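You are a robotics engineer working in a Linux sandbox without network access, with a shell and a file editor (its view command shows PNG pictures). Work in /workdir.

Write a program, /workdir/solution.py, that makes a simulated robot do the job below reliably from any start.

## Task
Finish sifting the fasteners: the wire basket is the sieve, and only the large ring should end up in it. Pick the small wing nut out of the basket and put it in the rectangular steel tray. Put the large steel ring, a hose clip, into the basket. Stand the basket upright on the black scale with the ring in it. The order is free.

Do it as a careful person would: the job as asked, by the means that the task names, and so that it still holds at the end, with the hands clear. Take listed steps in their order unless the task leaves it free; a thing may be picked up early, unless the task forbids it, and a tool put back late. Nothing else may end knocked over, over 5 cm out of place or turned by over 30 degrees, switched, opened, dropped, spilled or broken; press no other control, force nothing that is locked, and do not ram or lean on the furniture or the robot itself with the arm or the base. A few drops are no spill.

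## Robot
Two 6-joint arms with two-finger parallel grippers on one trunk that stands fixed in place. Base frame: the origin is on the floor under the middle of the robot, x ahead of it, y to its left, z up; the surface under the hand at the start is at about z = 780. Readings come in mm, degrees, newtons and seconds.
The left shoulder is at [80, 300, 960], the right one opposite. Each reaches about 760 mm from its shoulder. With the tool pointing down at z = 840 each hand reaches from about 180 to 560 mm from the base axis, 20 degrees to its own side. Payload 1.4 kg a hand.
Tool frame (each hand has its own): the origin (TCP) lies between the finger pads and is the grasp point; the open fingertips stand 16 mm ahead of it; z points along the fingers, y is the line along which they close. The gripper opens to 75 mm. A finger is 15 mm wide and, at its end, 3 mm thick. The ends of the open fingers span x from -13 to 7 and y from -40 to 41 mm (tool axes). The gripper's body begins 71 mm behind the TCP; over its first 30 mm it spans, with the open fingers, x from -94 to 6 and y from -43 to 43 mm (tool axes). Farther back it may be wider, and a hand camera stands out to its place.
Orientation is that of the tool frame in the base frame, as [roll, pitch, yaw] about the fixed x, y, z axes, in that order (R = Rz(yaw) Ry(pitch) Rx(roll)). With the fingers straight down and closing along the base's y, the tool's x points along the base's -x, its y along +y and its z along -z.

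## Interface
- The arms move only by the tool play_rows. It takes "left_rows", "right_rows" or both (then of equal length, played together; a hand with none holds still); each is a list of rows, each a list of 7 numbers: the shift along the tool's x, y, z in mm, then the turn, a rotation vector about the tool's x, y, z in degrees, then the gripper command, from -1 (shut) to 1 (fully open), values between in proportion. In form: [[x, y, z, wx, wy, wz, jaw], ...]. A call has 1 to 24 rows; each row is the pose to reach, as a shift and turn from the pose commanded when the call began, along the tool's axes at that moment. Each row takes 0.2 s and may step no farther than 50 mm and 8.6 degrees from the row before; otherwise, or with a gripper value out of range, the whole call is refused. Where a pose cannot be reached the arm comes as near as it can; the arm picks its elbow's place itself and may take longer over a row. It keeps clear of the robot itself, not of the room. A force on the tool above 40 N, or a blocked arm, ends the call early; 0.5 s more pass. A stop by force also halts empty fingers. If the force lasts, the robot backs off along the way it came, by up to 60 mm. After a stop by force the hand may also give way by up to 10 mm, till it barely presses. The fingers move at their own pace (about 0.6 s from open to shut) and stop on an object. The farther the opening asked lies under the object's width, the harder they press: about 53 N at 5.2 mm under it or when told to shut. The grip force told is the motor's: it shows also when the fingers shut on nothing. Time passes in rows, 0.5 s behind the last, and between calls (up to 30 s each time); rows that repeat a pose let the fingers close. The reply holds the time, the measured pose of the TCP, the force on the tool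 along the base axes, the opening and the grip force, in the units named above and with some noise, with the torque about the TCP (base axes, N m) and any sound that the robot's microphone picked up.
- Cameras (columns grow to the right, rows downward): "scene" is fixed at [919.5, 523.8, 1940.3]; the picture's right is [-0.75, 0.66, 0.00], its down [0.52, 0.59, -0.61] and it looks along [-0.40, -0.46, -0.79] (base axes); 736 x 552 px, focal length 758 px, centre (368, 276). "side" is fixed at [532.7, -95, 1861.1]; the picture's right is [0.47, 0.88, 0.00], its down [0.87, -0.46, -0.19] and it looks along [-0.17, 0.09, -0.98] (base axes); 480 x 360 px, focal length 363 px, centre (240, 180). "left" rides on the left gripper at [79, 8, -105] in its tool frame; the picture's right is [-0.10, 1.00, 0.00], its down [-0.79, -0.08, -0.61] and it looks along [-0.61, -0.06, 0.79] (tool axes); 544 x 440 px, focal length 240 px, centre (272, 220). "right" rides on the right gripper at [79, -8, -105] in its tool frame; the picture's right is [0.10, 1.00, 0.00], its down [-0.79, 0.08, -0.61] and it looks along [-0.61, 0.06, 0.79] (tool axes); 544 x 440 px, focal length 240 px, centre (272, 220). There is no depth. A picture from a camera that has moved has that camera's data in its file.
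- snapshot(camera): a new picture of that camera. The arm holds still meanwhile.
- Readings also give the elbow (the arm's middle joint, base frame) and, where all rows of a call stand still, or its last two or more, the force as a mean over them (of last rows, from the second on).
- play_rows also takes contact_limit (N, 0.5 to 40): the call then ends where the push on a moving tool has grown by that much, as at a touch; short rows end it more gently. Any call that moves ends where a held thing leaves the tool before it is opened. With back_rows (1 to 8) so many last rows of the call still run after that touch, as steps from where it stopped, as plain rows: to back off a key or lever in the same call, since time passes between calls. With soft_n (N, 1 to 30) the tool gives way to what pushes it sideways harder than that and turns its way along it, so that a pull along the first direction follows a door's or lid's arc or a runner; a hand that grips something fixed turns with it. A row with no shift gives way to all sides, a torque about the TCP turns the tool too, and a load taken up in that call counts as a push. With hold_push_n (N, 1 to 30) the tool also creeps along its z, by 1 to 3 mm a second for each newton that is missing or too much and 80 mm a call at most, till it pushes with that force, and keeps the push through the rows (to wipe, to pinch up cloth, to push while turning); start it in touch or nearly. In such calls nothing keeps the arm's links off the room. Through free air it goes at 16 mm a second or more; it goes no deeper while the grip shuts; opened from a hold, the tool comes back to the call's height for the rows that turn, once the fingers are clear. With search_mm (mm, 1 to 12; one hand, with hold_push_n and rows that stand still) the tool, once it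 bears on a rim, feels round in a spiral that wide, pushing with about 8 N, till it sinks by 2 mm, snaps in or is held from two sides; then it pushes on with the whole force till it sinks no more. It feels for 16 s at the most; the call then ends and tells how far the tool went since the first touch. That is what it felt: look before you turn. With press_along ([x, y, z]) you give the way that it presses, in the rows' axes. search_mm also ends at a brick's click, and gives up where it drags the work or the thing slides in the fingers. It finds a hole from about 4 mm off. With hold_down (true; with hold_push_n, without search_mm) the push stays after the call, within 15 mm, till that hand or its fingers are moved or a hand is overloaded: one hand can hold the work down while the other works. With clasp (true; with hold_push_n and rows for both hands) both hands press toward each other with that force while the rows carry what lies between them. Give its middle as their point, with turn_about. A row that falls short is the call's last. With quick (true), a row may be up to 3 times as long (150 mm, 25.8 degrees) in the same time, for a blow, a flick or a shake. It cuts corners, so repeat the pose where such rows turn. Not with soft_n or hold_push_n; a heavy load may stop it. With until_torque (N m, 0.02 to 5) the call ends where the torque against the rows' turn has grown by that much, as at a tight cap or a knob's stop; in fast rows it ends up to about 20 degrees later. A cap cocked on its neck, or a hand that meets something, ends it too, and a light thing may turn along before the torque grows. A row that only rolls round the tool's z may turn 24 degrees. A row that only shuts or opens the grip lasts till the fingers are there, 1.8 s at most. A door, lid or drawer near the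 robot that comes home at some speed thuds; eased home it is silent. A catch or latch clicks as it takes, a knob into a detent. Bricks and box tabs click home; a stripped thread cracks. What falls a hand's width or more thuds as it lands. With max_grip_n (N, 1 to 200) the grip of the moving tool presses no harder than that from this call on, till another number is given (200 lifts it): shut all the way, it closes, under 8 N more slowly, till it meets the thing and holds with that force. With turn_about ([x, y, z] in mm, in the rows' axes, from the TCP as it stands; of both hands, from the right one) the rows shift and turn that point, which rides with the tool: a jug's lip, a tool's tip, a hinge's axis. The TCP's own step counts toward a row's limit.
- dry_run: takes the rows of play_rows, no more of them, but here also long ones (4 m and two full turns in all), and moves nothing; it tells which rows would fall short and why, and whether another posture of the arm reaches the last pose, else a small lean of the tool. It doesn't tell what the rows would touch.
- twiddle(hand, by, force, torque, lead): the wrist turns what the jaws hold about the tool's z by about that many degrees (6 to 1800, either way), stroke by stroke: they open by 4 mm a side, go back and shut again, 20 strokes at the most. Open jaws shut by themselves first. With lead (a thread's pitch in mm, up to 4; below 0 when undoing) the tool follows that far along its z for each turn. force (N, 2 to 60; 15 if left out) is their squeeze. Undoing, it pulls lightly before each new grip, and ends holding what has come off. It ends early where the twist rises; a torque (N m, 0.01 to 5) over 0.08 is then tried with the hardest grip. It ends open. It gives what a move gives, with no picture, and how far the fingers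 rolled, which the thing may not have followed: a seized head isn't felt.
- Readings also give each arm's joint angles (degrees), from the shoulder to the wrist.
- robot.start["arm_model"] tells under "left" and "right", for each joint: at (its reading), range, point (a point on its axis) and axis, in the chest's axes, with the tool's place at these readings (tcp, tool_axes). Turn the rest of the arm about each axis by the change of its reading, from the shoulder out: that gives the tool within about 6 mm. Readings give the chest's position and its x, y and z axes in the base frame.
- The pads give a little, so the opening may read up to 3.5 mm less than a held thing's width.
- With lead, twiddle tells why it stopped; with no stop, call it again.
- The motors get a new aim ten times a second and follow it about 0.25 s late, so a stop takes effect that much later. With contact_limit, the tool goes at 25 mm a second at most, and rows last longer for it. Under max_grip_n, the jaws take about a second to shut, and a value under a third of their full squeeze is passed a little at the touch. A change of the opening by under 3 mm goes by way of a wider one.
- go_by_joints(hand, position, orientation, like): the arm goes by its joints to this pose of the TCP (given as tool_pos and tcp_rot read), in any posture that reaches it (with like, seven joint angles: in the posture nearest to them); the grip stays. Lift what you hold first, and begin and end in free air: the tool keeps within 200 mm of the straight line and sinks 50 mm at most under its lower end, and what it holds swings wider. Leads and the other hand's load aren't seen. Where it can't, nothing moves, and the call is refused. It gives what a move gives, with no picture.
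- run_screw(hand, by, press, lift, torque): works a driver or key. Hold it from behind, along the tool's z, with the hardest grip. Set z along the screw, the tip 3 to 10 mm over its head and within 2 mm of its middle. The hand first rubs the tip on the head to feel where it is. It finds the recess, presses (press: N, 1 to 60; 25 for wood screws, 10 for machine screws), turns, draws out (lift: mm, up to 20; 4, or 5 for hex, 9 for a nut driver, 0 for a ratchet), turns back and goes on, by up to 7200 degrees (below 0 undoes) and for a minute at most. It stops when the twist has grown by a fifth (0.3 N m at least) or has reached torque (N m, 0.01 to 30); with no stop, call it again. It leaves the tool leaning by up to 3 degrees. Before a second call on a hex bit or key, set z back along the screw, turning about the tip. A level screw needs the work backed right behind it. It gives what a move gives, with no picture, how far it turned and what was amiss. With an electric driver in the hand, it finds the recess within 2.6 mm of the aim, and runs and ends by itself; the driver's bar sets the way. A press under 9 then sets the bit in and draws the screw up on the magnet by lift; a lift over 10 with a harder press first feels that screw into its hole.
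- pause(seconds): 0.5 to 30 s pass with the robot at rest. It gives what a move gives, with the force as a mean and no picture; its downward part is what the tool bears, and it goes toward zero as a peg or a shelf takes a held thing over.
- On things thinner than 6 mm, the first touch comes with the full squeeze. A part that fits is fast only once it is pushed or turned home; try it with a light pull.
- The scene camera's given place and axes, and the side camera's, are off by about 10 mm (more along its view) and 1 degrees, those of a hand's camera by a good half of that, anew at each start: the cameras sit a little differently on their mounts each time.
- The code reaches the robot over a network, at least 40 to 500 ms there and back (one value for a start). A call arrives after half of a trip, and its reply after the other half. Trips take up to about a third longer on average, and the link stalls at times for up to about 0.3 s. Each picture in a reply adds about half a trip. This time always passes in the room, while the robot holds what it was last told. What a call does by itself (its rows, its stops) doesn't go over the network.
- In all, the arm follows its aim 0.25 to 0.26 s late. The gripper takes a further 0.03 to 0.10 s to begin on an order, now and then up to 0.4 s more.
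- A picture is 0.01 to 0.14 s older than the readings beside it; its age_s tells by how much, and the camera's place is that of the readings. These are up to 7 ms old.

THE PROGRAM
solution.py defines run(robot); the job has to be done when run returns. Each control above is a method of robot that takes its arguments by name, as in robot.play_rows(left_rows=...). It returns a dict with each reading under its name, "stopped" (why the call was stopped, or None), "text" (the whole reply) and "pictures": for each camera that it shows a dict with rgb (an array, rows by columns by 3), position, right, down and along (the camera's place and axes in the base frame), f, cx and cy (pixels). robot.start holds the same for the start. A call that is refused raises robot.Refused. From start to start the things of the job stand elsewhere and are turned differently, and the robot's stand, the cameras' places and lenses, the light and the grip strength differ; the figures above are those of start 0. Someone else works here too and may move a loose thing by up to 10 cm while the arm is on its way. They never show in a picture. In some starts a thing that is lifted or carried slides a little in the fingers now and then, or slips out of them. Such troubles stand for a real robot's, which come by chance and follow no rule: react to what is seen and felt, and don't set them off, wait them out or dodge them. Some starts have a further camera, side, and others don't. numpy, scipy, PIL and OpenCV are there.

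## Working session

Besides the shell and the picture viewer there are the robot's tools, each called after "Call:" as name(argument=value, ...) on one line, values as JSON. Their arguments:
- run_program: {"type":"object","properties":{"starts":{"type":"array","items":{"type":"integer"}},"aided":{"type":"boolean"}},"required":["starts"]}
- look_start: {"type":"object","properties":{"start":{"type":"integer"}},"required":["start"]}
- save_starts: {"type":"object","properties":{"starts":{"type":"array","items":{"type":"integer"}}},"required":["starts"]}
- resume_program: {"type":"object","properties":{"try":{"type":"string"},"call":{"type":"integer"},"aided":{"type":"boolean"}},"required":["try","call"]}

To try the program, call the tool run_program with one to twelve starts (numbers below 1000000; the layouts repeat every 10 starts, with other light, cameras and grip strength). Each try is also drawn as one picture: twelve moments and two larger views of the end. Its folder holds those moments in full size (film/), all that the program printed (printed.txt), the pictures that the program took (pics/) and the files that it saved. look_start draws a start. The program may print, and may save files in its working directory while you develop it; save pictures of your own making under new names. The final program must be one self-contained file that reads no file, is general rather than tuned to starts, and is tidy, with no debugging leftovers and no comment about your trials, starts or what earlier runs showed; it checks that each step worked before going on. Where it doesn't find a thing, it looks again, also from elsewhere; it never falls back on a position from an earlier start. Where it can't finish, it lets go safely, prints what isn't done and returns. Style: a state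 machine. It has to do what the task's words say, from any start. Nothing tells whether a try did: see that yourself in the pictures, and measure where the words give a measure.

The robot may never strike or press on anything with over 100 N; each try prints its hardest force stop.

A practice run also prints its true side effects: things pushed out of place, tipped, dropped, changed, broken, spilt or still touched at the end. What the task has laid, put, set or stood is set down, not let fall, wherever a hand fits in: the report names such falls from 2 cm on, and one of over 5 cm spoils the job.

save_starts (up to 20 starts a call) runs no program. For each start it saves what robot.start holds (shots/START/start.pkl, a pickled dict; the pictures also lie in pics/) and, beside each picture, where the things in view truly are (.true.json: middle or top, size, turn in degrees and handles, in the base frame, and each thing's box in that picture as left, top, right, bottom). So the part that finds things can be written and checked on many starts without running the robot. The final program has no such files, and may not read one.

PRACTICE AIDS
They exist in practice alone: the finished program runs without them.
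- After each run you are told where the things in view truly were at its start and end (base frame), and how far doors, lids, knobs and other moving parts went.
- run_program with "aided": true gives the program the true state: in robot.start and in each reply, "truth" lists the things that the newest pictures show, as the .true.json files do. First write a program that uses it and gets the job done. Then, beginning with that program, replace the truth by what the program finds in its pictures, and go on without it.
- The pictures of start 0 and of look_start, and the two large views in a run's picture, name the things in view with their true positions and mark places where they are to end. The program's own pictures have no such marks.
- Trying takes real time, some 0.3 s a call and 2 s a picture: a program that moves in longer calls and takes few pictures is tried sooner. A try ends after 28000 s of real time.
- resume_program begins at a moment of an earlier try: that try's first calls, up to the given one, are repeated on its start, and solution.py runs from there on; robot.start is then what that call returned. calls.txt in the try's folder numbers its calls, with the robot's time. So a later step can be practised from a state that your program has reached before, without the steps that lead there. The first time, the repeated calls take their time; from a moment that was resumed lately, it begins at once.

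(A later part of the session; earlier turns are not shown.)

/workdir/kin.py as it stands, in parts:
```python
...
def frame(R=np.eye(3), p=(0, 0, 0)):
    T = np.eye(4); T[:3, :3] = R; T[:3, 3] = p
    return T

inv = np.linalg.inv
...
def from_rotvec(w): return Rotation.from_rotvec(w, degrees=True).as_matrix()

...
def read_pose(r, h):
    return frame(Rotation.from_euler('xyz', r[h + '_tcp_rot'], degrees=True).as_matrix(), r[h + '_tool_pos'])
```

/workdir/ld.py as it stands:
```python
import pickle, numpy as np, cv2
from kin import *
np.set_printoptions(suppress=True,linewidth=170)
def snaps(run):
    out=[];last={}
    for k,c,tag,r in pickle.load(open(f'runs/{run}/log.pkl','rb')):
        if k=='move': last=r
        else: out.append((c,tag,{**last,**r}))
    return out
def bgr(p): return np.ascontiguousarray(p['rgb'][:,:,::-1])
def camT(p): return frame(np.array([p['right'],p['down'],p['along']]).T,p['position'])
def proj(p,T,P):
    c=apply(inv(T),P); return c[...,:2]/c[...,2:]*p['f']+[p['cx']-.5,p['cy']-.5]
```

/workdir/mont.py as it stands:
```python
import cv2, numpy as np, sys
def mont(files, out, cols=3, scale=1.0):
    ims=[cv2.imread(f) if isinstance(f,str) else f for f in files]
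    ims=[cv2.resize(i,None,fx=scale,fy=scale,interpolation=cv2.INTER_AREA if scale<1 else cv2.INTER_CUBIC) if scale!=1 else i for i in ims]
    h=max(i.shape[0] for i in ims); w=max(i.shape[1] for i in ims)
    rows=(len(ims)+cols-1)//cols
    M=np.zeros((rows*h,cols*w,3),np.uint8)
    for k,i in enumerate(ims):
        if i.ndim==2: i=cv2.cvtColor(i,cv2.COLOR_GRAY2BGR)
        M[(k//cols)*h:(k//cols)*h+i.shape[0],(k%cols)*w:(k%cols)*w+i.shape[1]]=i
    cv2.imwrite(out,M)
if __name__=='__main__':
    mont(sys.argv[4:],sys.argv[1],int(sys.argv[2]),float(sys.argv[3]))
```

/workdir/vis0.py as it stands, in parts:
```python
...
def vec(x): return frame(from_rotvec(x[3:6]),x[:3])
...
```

View /workdir/view/a.png

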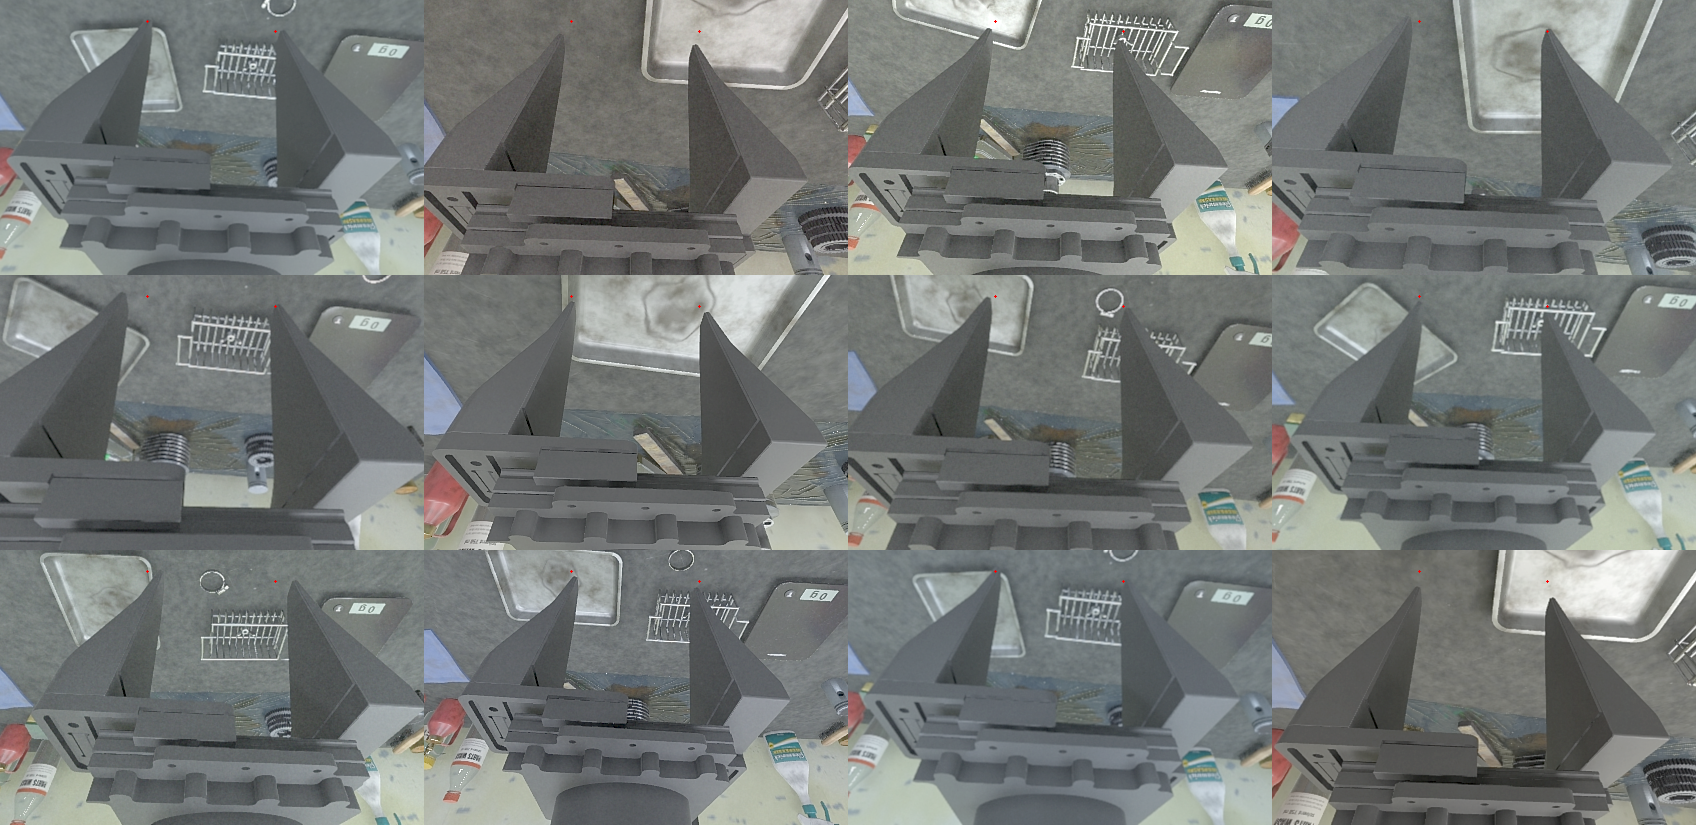

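```bash
cd /workdir; rm view/a.png; cat > t5.py <<'E'
from vis0 import *; from mont import mont
S=[r for c,t,r in snaps('004_start5') if t in('goal','shut') and c=='right']
out=[]
for r in S[1:3]:
    print(r['right_opening'])
    im=bgr(r['pictures']['right'])[180:360,70:470]; im=(255*(np.clip(im*1.5,0,255)/255.)**.7).astype(np.uint8)
    out.append(cv2.resize(im,None,fx=4,fy=4,interpolation=cv2.INTER_CUBIC))
mont(out,'view/a.png',1)
E
python3 t5.py
```

```text
75.0
0.0
```

View /workdir/view/a.png

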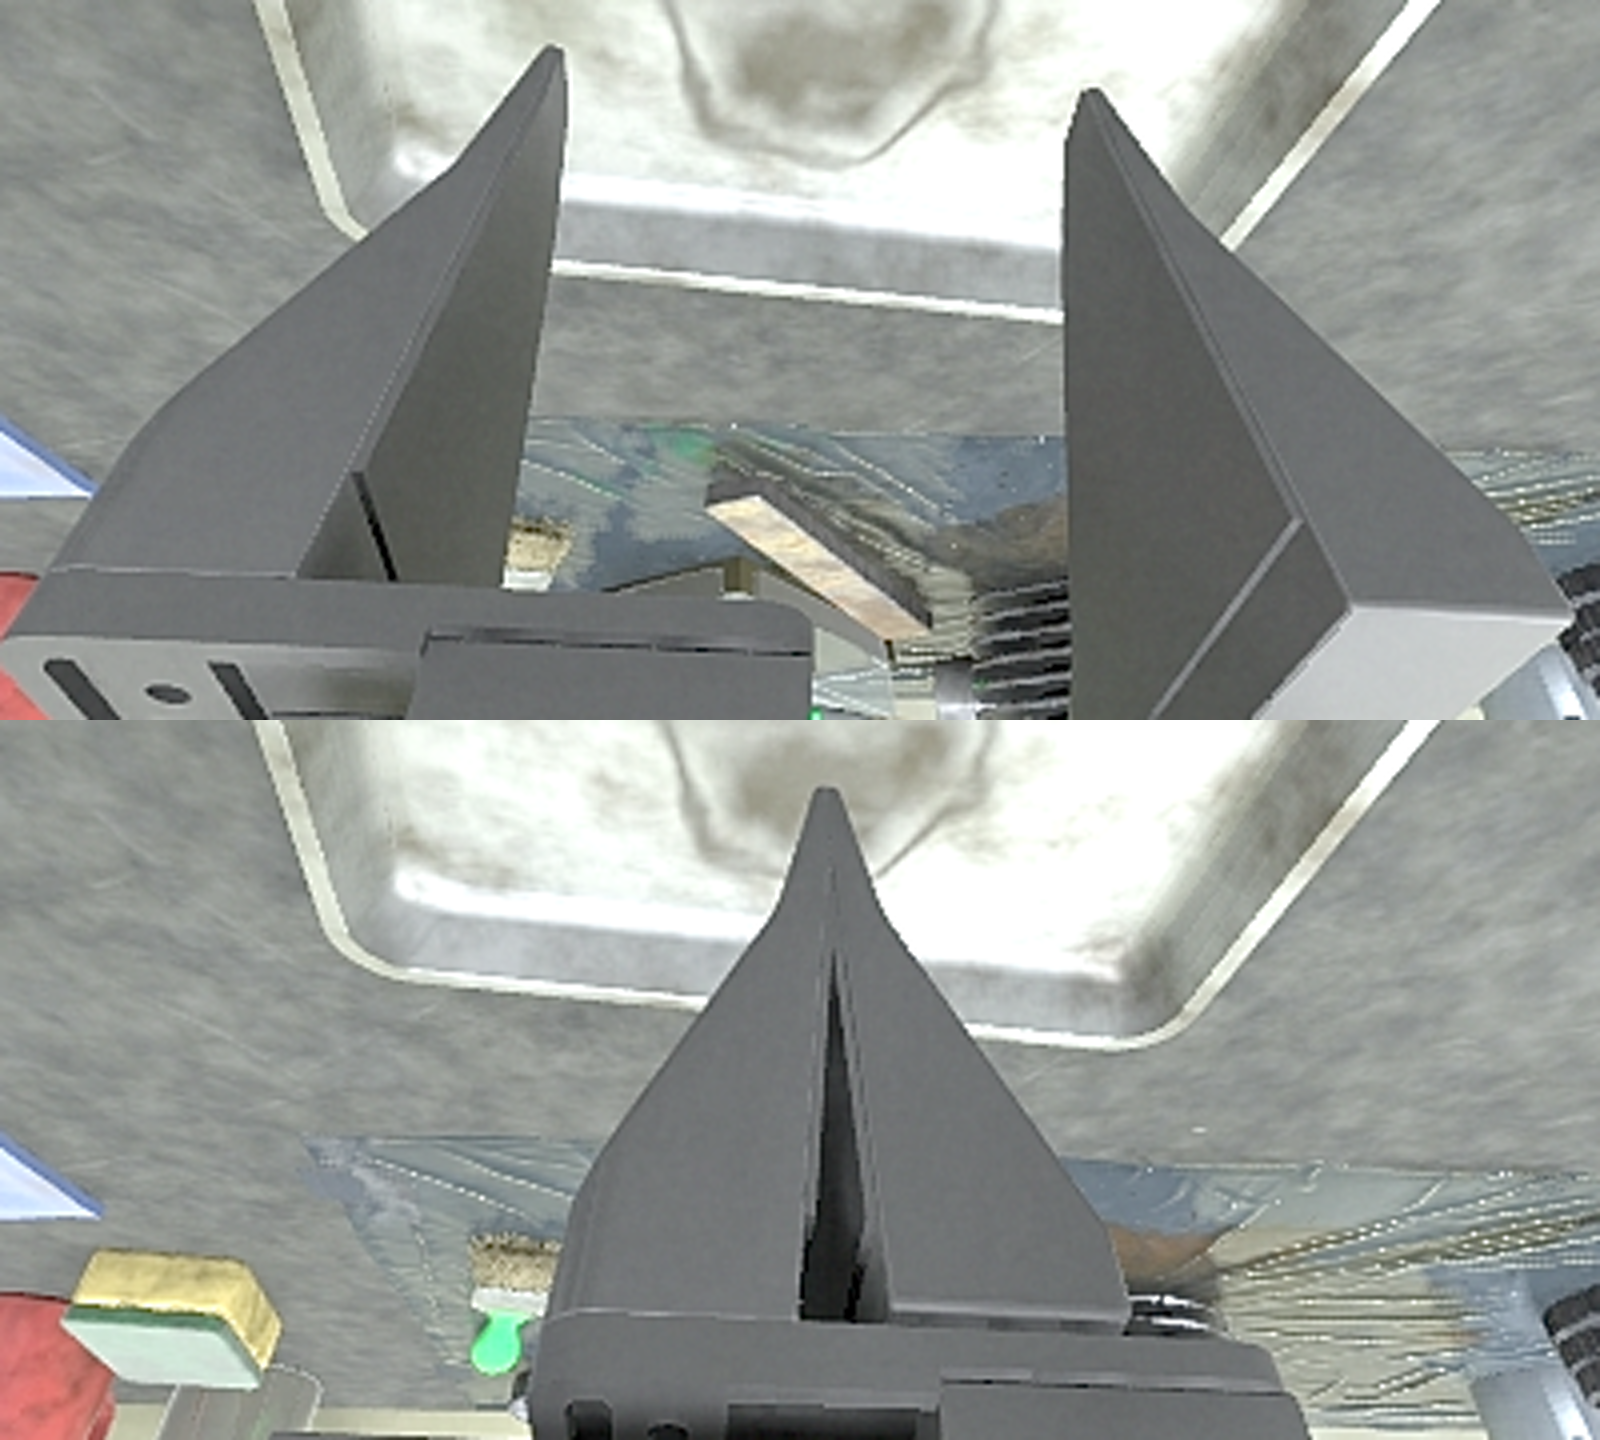

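Call:
save_starts(starts=[20,21,22,23,24,25,26,27,28,29,30,31,32,33,34,35,36,37,38,39])

```text
shots/20: start.pkl, pics/000_scene.true.json, pics/000_right.true.json, pics/000_left.true.json, pics/000_side.true.json
shots/21: start.pkl, pics/000_scene.true.json, pics/000_right.true.json, pics/000_left.true.json, pics/000_side.true.json
shots/22: start.pkl, pics/000_scene.true.json, pics/000_right.true.json, pics/000_left.true.json, pics/000_side.true.json
shots/23: start.pkl, pics/000_scene.true.json, pics/000_right.true.json, pics/000_left.true.json, pics/000_side.true.json
shots/24: start.pkl, pics/000_scene.true.json, pics/000_right.true.json, pics/000_left.true.json, pics/000_side.true.json
shots/25: start.pkl, pics/000_scene.true.json, pics/000_right.true.json, pics/000_left.true.json, pics/000_side.true.json
shots/26: start.pkl, pics/000_scene.true.json, pics/000_right.true.json, pics/000_left.true.json, pics/000_side.true.json
shots/27: start.pkl, pics/000_scene.true.json, pics/000_right.true.json, pics/000_left.true.json, pics/000_side.true.json
shots/28: start.pkl, pics/000_scene.true.json, pics/000_right.true.json, pics/000_left.true.json, pics/000_side.true.json
shots/29: start.pkl, pics/000_scene.true.json, pics/000_right.true.json, pics/000_left.true.json, pics/000_side.true.json
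shots/30: start.pkl, pics/000_scene.true.json, pics/000_right.true.json, pics/000_left.true.json, pics/000_side.true.json
shots/31: start.pkl, pics/000_scene.true.json, pics/000_right.true.json, pics/000_left.true.json, pics/000_side.true.json
shots/32: start.pkl, pics/000_scene.true.json, pics/000_right.true.json, pics/000_left.true.json, pics/000_side.true.json
shots/33: start.pkl, pics/000_scene.true.json, pics/000_right.true.json, pics/000_left.true.json, pics/000_side.true.json
shots/34: start.pkl, pics/000_scene.true.json, pics/000_right.true.json, pics/000_left.true.json, pics/000_side.true.json
shots/35: start.pkl, pics/000_scene.true.json, pics/000_right.true.json, pics/000_left.true.json, pics/000_side.true.json
shots/36: start.pkl, pics/000_scene.true.json, pics/000_right.true.json, pics/000_left.true.json, pics/000_side.true.json
shots/37: start.pkl, pics/000_scene.true.json, pics/000_right.true.json, pics/000_left.true.json, pics/000_side.true.json
shots/38: start.pkl, pics/000_scene.true.json, pics/000_right.true.json, pics/000_left.true.json, pics/000_side.true.json
shots/39: start.pkl, pics/000_scene.true.json, pics/000_right.true.json, pics/000_left.true.json, pics/000_side.true.json
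```

```bash
cd /workdir; cat > t6.py <<'E'
from vis0 import *; from mont import mont
D=[pickle.load(open(f'shots/{s}/start.pkl','rb')) for s in range(40)]
X={h:np.mean([inv(read_pose(d,h))@camT(d['pictures'][h]) for d in D],0) for h in('left','right')}
for h in X: print(X[h][:3].round(4).tolist(), np.std([inv(read_pose(d,h))@camT(d['pictures'][h]) for d in D],0)[:3,3])
p=D[0]['pictures']['right']
Z=lambda x,y:np.array([70+(x+.5)/4-.5,180+(y%720+.5)/4-.5])
def pr(x,P): return proj(p,frame(p=x[:3])@X['right']@vec(np.r_[0,0,0,x[3:6]]),np.array(P,float))
pairs=[(1,(1195,222),(885,920)),(1,(1500,512),(1090,1210)),(1,(1572,612),(1130,1312)),(1,(1352,605),(890,1303)),(-1,(447,175),(780,905)),(-1,(165,405),(595,1160)),(-1,(295,578),(798,1318))]
def f(x):
    o=[pr(x,[7,38.5,16])-Z(1092,89),pr(x,[7,-38.5,16])-Z(553,45),pr(x,[7,0,16])-Z(826,787),x[3:6]*.5]
    for i,(s,a,b) in enumerate(pairs):
        P=x[6+3*i:9+3*i]; o+=[pr(x,P+[0,s*37.5,0])-Z(*a),pr(x,P)-Z(*b)]
    return np.concatenate(o)
r=least_squares(f,np.zeros(6+3*len(pairs))); x=r.x; print(x[:6].round(2)); print(x[6:].reshape(-1,3).round(1), np.abs(r.fun).max())
C=frame(p=x[:3])@X['right']@vec(np.r_[0,0,0,x[3:6]])
def back(u,ax,val):
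    d=C[:3,:3]@np.r_[(Z(*u)-[271.5,219.5])/p['f'],1]; return (C[:3,3]+d*(val-C[ax,3])/d[ax]).round(1)
print([back(u,0,7).tolist() for u in [(1102,92),(1150,158),(1195,222),(1300,325),(1400,420),(1500,512),(1530,550),(1572,612)]])
print([back(u,0,7).tolist() for u in [(543,48),(495,112),(447,175),(300,290),(165,405),(130,445),(55,570)]])
print([back(u,1,37.5).tolist() for u in [(1080,97),(1065,145),(1062,260),(1066,420),(1072,600),(1074,710)]])
print([back(u,1,-37.5).tolist() for u in [(564,52),(568,105),(552,260),(520,450),(503,585)]])
E
python3 t6.py
```

```text
[[-0.0977, -0.7869, -0.6093, 79.2696], [0.9952, -0.0773, -0.0598, 7.7851], [-0.0, -0.6123, 0.7907, -104.6378]] [0.86053315 0.84801041 0.46647646]
[[0.0972, -0.787, -0.6092, 79.3162], [0.9953, 0.0769, 0.0594, -7.785], [0.0001, -0.6121, 0.7908, -104.5862]] [0.68332853 0.39976406 0.5261236 ]
[ 0.44 -1.27  4.48  0.01 -0.34  0.34]
[[  7.7   6.4 -13.4]
 [  7.8  22.1 -51.2]
 [  7.1  23.6 -59.9]
 [  8.2   3.8 -60.8]
 [  9.3  -6.1 -15.1]
 [  5.9 -21.7 -46.9]
 [  8.4  -3.5 -62.6]] 1.6427157533751426
[[7.0, 39.7, 15.0], [7.0, 42.4, -0.2], [7.0, 44.4, -12.6], [7.0, 50.8, -28.8], [7.0, 55.9, -40.9], [7.0, 60.4, -50.7], [7.0, 61.0, -54.3], [7.0, 61.2, -59.8]]
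[[7.0, -39.7, 15.4], [7.0, -42.3, -0.5], [7.0, -44.4, -13.5], [7.0, -53.1, -32.7], [7.0, -58.7, -47.1], [7.0, -59.4, -51.3], [7.0, -58.9, -62.2]]
[[4.8, 37.5, 16.7], [-4.0, 37.5, 16.6], [-16.1, 37.5, 4.2], [-29.5, 37.5, -14.6], [-42.6, 37.5, -34.1], [-50.5, 37.5, -44.7]]
[[4.8, -37.5, 18.1], [-4.4, -37.5, 18.1], [-20.2, -37.5, 1.3], [-31.8, -37.5, -22.8], [-42.0, -37.5, -36.0]]
```

```bash
cd /workdir; mkdir -p src; cat > src/10_geometry.py <<'E'
import itertools
from collections import Counter, namedtuple

import cv2
import numpy as np
from scipy import ndimage
from scipy.spatial.transform import Rotation

# ---------------------------------------------------------------- geometry
# Lengths are in mm and angles in degrees; a pose is a 4 x 4 matrix.

BENCH = 780.0
WORK_AREA = ((140, -560), (700, 500))
UP = np.array([0.0, 0.0, 1.0])
inv = np.linalg.inv
norm = np.linalg.norm


def rot(axes, angles):
    return Rotation.from_euler(axes, angles, degrees=True).as_matrix()


def turn(vector):
    return Rotation.from_rotvec(vector, degrees=True).as_matrix()


def turn_of(pose):
    return Rotation.from_matrix(pose[:3, :3]).as_rotvec(degrees=True)


def frame(axes=None, origin=(0, 0, 0)):
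    pose = np.eye(4)
    if axes is not None:
        pose[:3, :3] = axes
    pose[:3, 3] = origin
    return pose


def apply(pose, points):
    return np.asarray(points, float) @ pose[:3, :3].T + pose[:3, 3]


def shifted(pose, by):
    return frame(pose[:3, :3], pose[:3, 3] + by)


def raised(pose, by):
    return shifted(pose, by * UP)


def yaw_of(pose):
    return np.degrees(np.arctan2(pose[1, 0], pose[0, 0]))


def tilt_of(pose):
    return np.degrees(np.arccos(np.clip(pose[2, 2], -1, 1)))


def levelled(pose):
    return frame(rot("z", yaw_of(pose)), pose[:3, 3])


def gap(a, b):
    return norm(a[:3, 3] - b[:3, 3])


def between(a, b, share):
    step = inv(a) @ b
    return a @ frame(turn(share * turn_of(step)), share * step[:3, 3])


def unit(vectors):
    return vectors / np.maximum(norm(vectors, axis=-1, keepdims=True), 1e-9)


E
cat > src/20_shapes.py <<'E'
# ---------------------------------------------------------------- shapes
# A shape is a set of points on the lines by which a thing is recognised:
# bright wires, edges that are bright on their left, and edges of any kind.

WIRE, BRIGHT_EDGE, EDGE = range(3)
Shape = namedtuple("Shape", "points tangents kinds width period")


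def line(corners, spacing, kind):
    corners = np.array(corners, float)
    rows = []
    for a, b in zip(corners, corners[1:]):
        count = max(1, round(norm(b - a) / spacing))
        for share in (np.arange(count) + 0.5) / count:
            rows.append([*(a + share * (b - a)), *unit(b - a), kind])
    return rows


def outline(centre, half_x, half_y, radius, spacing, kind):
    """A level rectangle with rounded corners, anticlockwise."""
    corners = []
    pieces = max(1, round(1.57 * radius / spacing))
    for k, (sx, sy) in enumerate(((1, 1), (-1, 1), (-1, -1), (1, -1))):
        for angle in (k + np.linspace(0, 1, pieces + 1 if radius else 1)) * np.pi / 2:
            corner = (sx * (half_x - radius) + radius * np.cos(angle),
                      sy * (half_y - radius) + radius * np.sin(angle), 0)
            if not corners or norm(np.subtract(corner, corners[-1])) > 0.01:
                corners.append(corner)
    if norm(np.subtract(corners[0], corners[-1])) > 0.01:
        corners.append(corners[0])
    return line(np.add(corners, centre), spacing, kind)


def shape(rows, width, period):
    rows = np.array(rows)
    return Shape(rows[:, :3], rows[:, 3:6], rows[:, 6].astype(int), width, period)


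BASKET_HALF = np.array([68.3, 48.2])
BASKET_FLOOR, BASKET_RIM, HANDLE_TOP = 8.0, 47.1, 61.8
HANDLE_HALF = np.array([86.5, 30.1])
WIRE_PITCH = 13.65
TRAY_HALF, TRAY_FLOOR, TRAY_RIM = np.array([105.0, 80.0]), 1.5, 22.0
SCALE_HALF, SCALE_TOP = np.array([85.0, 110.0]), 18.0
PAN_CENTRE = np.array([0.0, 18.0, SCALE_TOP])
RING_RADIUS, RING_TOP = 20.5, 10.5


def basket_lines():
    (a, b), (u, v) = BASKET_HALF, HANDLE_HALF
    rows = outline((0, 0, BASKET_RIM), a, b, 0, 5, WIRE)
    for s in (-1, 1):
        handle = [(s * (a + 2), -v), (s * u, -v), (s * u, v), (s * (a + 2), v)]
        rows += line([(x, y, HANDLE_TOP) for x, y in handle], 4, WIRE)
        rows += line([(-54.6, s * v, 2.9), (54.6, s * v, 2.9)], WIRE_PITCH, WIRE)
    for x in np.arange(-5, 6) * WIRE_PITCH:
        rows += line([(x, -44, 6.8), (x, 44, 6.8)], 11, WIRE)
    return rows


SHAPES = {
    "basket": shape(basket_lines(), 3.0, 180),
    "tray": shape(outline((0, 0, TRAY_RIM), *TRAY_HALF, 18, 6, BRIGHT_EDGE), 2.0, 180),
    "scale": shape(outline((0, 0, SCALE_TOP), *SCALE_HALF, 20, 8, EDGE)
                   + outline((0, -86, SCALE_TOP), 28, 13, 0, 3, BRIGHT_EDGE), 2.0, 360),
    "ring": shape(outline((0, 0, RING_TOP), *[RING_RADIUS] * 3, 3, WIRE), 1.2, 0),
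}


E
cat > src/30_view.py <<'E'
# ---------------------------------------------------------------- pictures

Sighting = namedtuple("Sighting", "pose score")
NOTHING = Sighting(None, 0.0)


def camera_pose(picture):
    axes = np.transpose([picture["right"], picture["down"], picture["along"]])
    return frame(Rotation.from_matrix(axes).as_matrix(), picture["position"])


class View:
    """One picture and the pose of the camera that took it."""

    def __init__(self, picture, pose=None):
        self.rgb = np.asarray(picture["rgb"], np.float32)
        self.log = np.log(self.rgb.mean(2) + 12)
        self.clear = np.ones(self.log.shape, np.float32)
        self.pose = camera_pose(picture) if pose is None else pose
        self.focal = picture["f"]
        self.centre = np.array([picture["cx"], picture["cy"]]) - 0.5

    def project(self, points):
        seen = apply(inv(self.pose), points)
        return seen[..., :2] / np.maximum(seen[..., 2:], 1) * self.focal + self.centre

    def pixels_per_mm(self, point):
        return self.focal / max(apply(inv(self.pose), point)[2], 50)

    @staticmethod
    def sample(image, pixels, border=cv2.BORDER_REPLICATE):
        pixels = np.clip(pixels, -9, 9999).astype(np.float32)
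        return cv2.remap(image, pixels[..., 0], pixels[..., 1], cv2.INTER_LINEAR,
                         borderMode=border)

    def shows(self, pixels):
        return self.sample(self.clear, pixels, cv2.BORDER_CONSTANT) > 0.99

    def plan(self, plane, xs, ys):
        """Where the points of a grid in a plane lie in the picture."""
        x, y = np.meshgrid(xs, ys, indexing="ij")
        return self.project(apply(plane, np.stack([x, y, 0 * x], -1)))


def profiles(view, form, pose, reach):
    """How much the picture looks like each of a shape's lines, across that line."""
    points = apply(pose, form.points)
    pixels = view.project(points)
    along = unit(view.project(points + form.tangents @ pose[:3, :3].T) - pixels)
    across = along[:, ::-1] * (1, -1)
    sigma = max(0.8, form.width * view.pixels_per_mm(points.mean(0)) / 3)
    step, pad = 0.25, int(14 * sigma)
    offsets = np.arange(-round(reach / step) - pad, round(reach / step) + pad + 1) * step
    spots = pixels[:, None] + offsets[:, None] * across[:, None]
    level = sum(view.sample(view.log, spots + k * along[:, None]) for k in (-1.2, 0, 1.2)) / 3
    level -= level.mean(1, keepdims=True)
    slope, bend = (ndimage.gaussian_filter1d(level, sigma / step, 1, order) * (sigma / step) ** order
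                   for order in (1, 2))
    response = np.choose(form.kinds[:, None], [-bend / 0.07, slope / 0.07, abs(slope) / 0.05])
    keep = slice(pad, -pad)
    shown = view.shows(spots[:, keep])
    return pixels, across, offsets[keep], response[:, keep] * shown, shown.all(1)


def likeness(view, form, pose):
    """The share of a shape's visible lines that the picture shows at this pose."""
    *_, response, shown = profiles(view, form, pose, 0.5)
    return np.clip(response.max(1), 0, 1)[shown].sum() / max(shown.sum(), 0.6 * len(shown))


def refine(pairs, pose, spread, reaches=(5, 4, 3, 2, 2, 1.5)):
    """Pull a pose onto the lines in (view, shape) pairs.

    spread is how far it may be off: three shifts and three turns in its own axes.
    """
    def moved(x):
        return pose @ frame(turn(x[3:] * spread[3:]), x[:3] * spread[:3])

    spread, x = np.array(spread, float), np.zeros(6)
    for reach in reaches:
        now, nudged = moved(x), [moved(x + 0.01 * e) for e in np.eye(6)]
        rows, errors, trust = [], [], []
        for view, form in pairs:
            pixels, across, offsets, response, _ = profiles(view, form, now, reach)
            peaks = response * (response >= ndimage.maximum_filter1d(response, 3, 1))
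            peaks[:, [0, -1]] = 0
            best = (np.sqrt(peaks.clip(0)) * np.exp(-0.4 * (offsets / reach) ** 2)).argmax(1)
            rows.append(np.transpose([((view.project(apply(p, form.points)) - pixels) * across).sum(1)
                                      for p in nudged]) / 0.01)
            errors.append(offsets[best])
            trust.append(np.clip(peaks[np.arange(len(best)), best], 0, 1) ** 2)
        rows, errors, trust = map(np.concatenate, (rows, errors, trust))
        change = np.zeros(6)
        for tolerance in reach * np.array([1, 0.5, 0.33, 0.33]):
            weighted = rows.T * trust / (1 + ((errors - rows @ change) / tolerance) ** 2)
            change = np.linalg.solve(weighted @ rows + 0.4 * np.eye(6), weighted @ errors - 0.4 * x)
        x += change
    return Sighting(moved(x), np.mean([likeness(view, form, moved(x)) for view, form in pairs]))


def line_maps(view, plane, xs, ys, kind, bins):
    """For each direction, where a plane shows lines of one kind, on a grid half as fine."""
    pixels = view.plan(plane, xs, ys)
    level = view.sample(cv2.GaussianBlur(view.log, (0, 0), 0.6), pixels)
    shown = ndimage.binary_erosion(view.shows(pixels), iterations=2)
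    level -= cv2.GaussianBlur(level, (0, 0), 12)
    dx, dy, xx, xy, yy = (ndimage.gaussian_filter(level, 1.1, order)
                          for order in ((1, 0), (0, 1), (2, 0), (1, 1), (0, 2)))
    maps = []
    for angle in np.arange(bins) * 2 * np.pi / bins:
        c, s = float(np.cos(angle)), float(np.sin(angle))
        if kind == WIRE:
            across = -(s * s * xx - 2 * s * c * xy + c * c * yy)
            along = c * c * xx + 2 * s * c * xy + s * s * yy
        else:
            across, along = c * dy - s * dx, c * dx + s * dy
        response = (abs(across) if kind == EDGE else across) - (4 if kind == WIRE else 2) * abs(along)
        response = response.clip(0) / (response.clip(0) + (0.012 if kind == EDGE else 0.025))
        maps.append(cv2.dilate(response * shown, np.ones((3, 3)))[::2, ::2].copy())
    return maps


def search(view, form, area, height=BENCH, count=6):
    """The likeliest poses of a shape that stands level at this height within an area."""
    cell, bins = 3.0, 24
    low, high = np.array(area, float)
    pad = int(norm(form.points[:, :2], axis=1).max() / cell) + 2
    size = ((high - low) / cell).astype(int) + 1
    xs, ys = (low[k] + np.arange(-2 * pad, 2 * (size[k] + pad)) * cell / 2 for k in (0, 1))
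    layers = list(zip(form.points[:, 2].round(), form.kinds))
    maps = {(z, kind): line_maps(view, frame(origin=(0, 0, height + z)), xs, ys, kind, bins)
            for z, kind in set(layers)}
    yaws = np.arange(0, max(form.period, 1), 4)
    headings = np.degrees(np.arctan2(form.tangents[:, 1], form.tangents[:, 0]))
    scores = np.zeros((len(yaws), *size), np.float32)
    for yaw, score in zip(yaws, scores):
        cells = (form.points @ rot("z", yaw).T / cell).round().astype(int) + pad
        ways = ((headings + yaw) * bins / 360).round().astype(int) % bins
        for (i, j, _), way, layer in zip(cells, ways, layers):
            score += maps[layer][way][i:i + size[0], j:j + size[1]]
    poses = []
    for _ in range(count):
        k, i, j = np.unravel_index(scores.argmax(), scores.shape)
        poses.append(frame(rot("z", yaws[k]), (low[0] + i * cell, low[1] + j * cell, height)))
        scores[np.arange(k - 2, k + 3) % len(yaws), max(i - 3, 0):i + 4, max(j - 3, 0):j + 4] = 0
    return poses


def best_of(sightings):
    return max(sightings, key=lambda sighting: sighting.score, default=NOTHING)


def around(pose, reach):
    return pose[:2, 3] - reach, pose[:2, 3] + reach


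E
cat > lib.py <<'E'
import glob, pickle, json, time, sys
for _f in sorted(glob.glob('/workdir/src/[0-8]*.py')): exec(compile(open(_f).read(),_f,'exec'))
from mont import mont
np.set_printoptions(suppress=True,linewidth=170)
NAMES={'wire basket':'basket','drain tray':'tray','parts scale':'scale','hose clip':'ring','wing nut':'nut'}
def truth(things): return {NAMES[t['name']]:frame(rot('z',t['yaw']),t['centre'][:2]+[t['foot_top_z'][0]]) for t in things if t['name'] in NAMES}
def start(s): return pickle.load(open(f'shots/{s}/start.pkl','rb')), truth(json.load(open(f'shots/{s}/pics/000_scene.true.json'))['things'])
def snaps(run):
    out=[];last={}
    for k,c,tag,r in pickle.load(open(f'runs/{run}/log.pkl','rb')):
        if k=='move': last=r
        else: out.append((c,tag,{**last,**r}))
    return out
def ortho(v,T,z,hx,hy,res,grid=10,gamma=.7):
    im=v.sample(v.rgb,v.plan(T@frame(origin=(0,0,z)),np.arange(-hx,hx,res),np.arange(-hy,hy,res)))[:,:,::-1]
    im=(255*(im/255)**gamma).astype(np.uint8).copy()
    if grid: g=round(grid/res); im[::g,::5]=(0,255,255); im[::5,::g]=(0,255,255)
    return im
def draw(v,items,k=1):
    im=cv2.resize(v.rgb[:,:,::-1].astype(np.uint8),None,fx=k,fy=k,interpolation=cv2.INTER_CUBIC)
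    for P,col in items:
        for u in np.clip(v.project(P),-50,2000): cv2.circle(im,tuple((((u+.5)*k-.5)*8).astype(int)),6,col,-1,shift=3)
    return im
E
cat > t7.py <<'E'
from lib import *
S=snaps('004_start0'); out=[]
for name,c,tag,i,z,hx,hy,res in (('tray','right','goal',1,22,120,100,.4),('scale','left','goal',1,18,100,120,.4),('ring','right','ring',1,10.5,40,40,.125)):
    r=[r for cc,t,r in S if cc==c and t==tag][i]; v=View(r['pictures'][c]); T=truth(r['truth'])[name]
    t=time.time(); P=search(v,SHAPES[name],around(T,60)); t1=time.time()
    s=best_of(refine([(v,SHAPES[name])],p,(10,10,10,3,3,5)) for p in P); print(name,s.score,(inv(T)@s.pose)[:3,3].round(1),turn_of(inv(T)@s.pose).round(1),t1-t,time.time()-t1)
    out.append(ortho(v,s.pose,z,hx,hy,res))
mont(out,'view/a.png',3)
E
rm -f view/a.png; python3 t7.py
```

```text
tray 0.817298134191284 [-4.6  6.9  6.7] [ 1.8 -0.5  0.6] 0.03395199775695801 0.03842902183532715
scale 0.6038871513587556 [-6.4  1.7 -6.3] [ 0.7 -1.1 -2.5] 0.05917096138000488 0.04370927810668945
ring 0.9844473925503817 [-6.9  9.6  2.3] [-0.5  1.4 12. ] 0.0038292407989501953 0.024249553680419922
```

View /workdir/view/a.png

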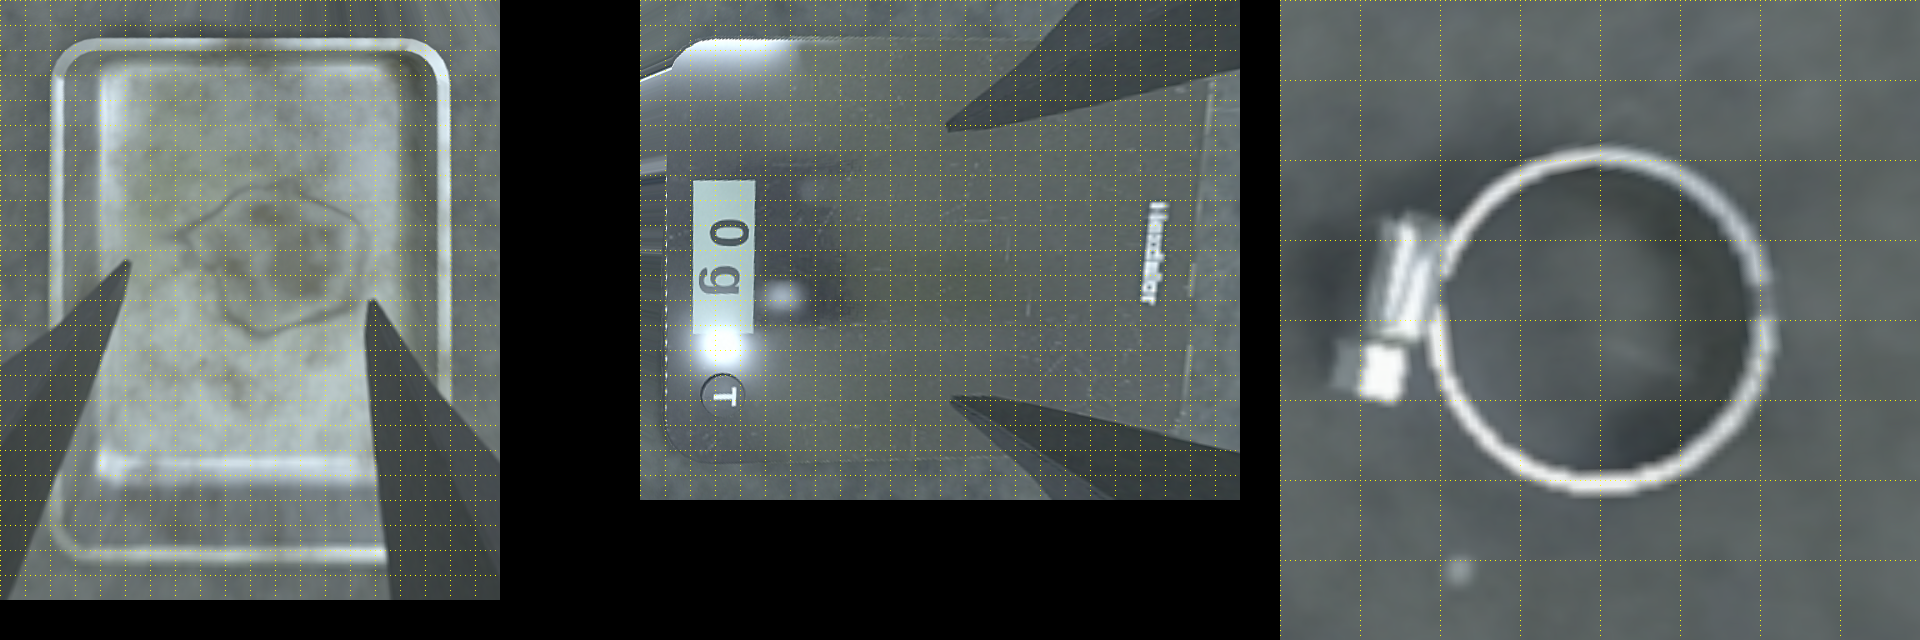

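```bash
cd /workdir; sed -i 's/outline((0, -86, SCALE_TOP), 28, 13, 0, 3, BRIGHT_EDGE)/outline((0, -86, SCALE_TOP), 31, 12.5, 0, 3, BRIGHT_EDGE)/' src/20_shapes.py; cat > t8.py <<'E'
from lib import *
acc={}; R={}
t0=time.time()
for s in range(40):
    d,tr=start(s)
    for c in ('scene','side'):
        if c not in d['pictures']: continue
        v=View(d['pictures'][c])
        for name,form in SHAPES.items():
            L=[refine([(v,form)],p,(10,10,8,1,1,5)) for p in search(v,form,WORK_AREA)]
            ok=lambda x: norm((x.pose-tr[name])[:2,3])<55
            g=best_of([x for x in L if ok(x)]); b=best_of([x for x in L if not ok(x)])
            R.setdefault((name,c),[]).append((s,g.score,b.score,*((g.pose-tr[name])[:3,3] if g.score else (0,0,0)),(yaw_of(g.pose)-yaw_of(tr[name])+90)%180-90 if g.score else 0))
            if g.score>.6 and name in('scale','tray'): acc.setdefault(name,[]).append(ortho(v,g.pose,form.points[0,2],*((100,120) if name=='scale' else (120,100)),.4,0))
print(time.time()-t0)
for k,r in R.items():
    r=np.array(r); print(k,len(r),'good',np.sort(r[:,1])[[0,1,2,4,8,len(r)//2]].round(2),'bad',np.sort(r[:,2])[[-1,-2,-3,-8]].round(2),'wrong',r[r[:,1]<r[:,2],0],'std',r[:,3:].std(0).round(1))
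out=[np.mean(a,0).astype(np.uint8) for a in acc.values()]
for im in out: im[::25,::5]=(0,255,255); im[::5,::25]=(0,255,255)
mont(out,'view/a.png',2)
E
rm -f view/a.png; python3 t8.py
```

```text
94.1485071182251
('basket', 'scene') 40 good [0.84 0.94 0.95 0.96 0.97 0.98] bad [0.74 0.68 0.68 0.  ] wrong [] std [10.2 12.7 12.2  0.5]
('tray', 'scene') 40 good [0.   0.67 0.71 0.8  0.91 0.95] bad [1.   0.99 0.98 0.79] wrong [17. 24. 30.] std [14.6 21.7 18.8  1.1]
('scale', 'scene') 40 good [0.   0.81 0.85 0.86 0.89 0.94] bad [0.82 0.81 0.81 0.79] wrong [11.] std [10.4 11.9 11.7  0.6]
('ring', 'scene') 40 good [0.   0.   0.   0.   0.91 0.97] bad [0.89 0.87 0.86 0.83] wrong [ 7. 10. 24. 28. 34.] std [ 9.8 13.3  5.5 48.1]
('basket', 'side') 40 good [0.66 0.76 0.76 0.98 0.99 1.  ] bad [0.83 0.59 0.58 0.  ] wrong [] std [8.6 7.6 6.6 0.4]
('tray', 'side') 40 good [0.71 0.71 0.71 0.74 0.85 0.97] bad [1.   1.   1.   0.83] wrong [ 5. 15. 21. 28. 32.] std [12.2 12.4 33.4  0.7]
('scale', 'side') 40 good [0.   0.   0.   0.   0.79 0.9 ] bad [0.9  0.84 0.84 0.83] wrong [12. 15. 19. 21. 25. 28. 30. 34. 35.] std [7.9 7.2 7.4 0.4]
('ring', 'side') 40 good [0.   0.   0.   0.   0.   0.96] bad [0.95 0.94 0.92 0.87] wrong [ 3.  4.  8. 16. 21. 22. 25. 29. 32. 33. 34. 35. 37.] std [ 8.   7.2  1.5 42.7]
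```

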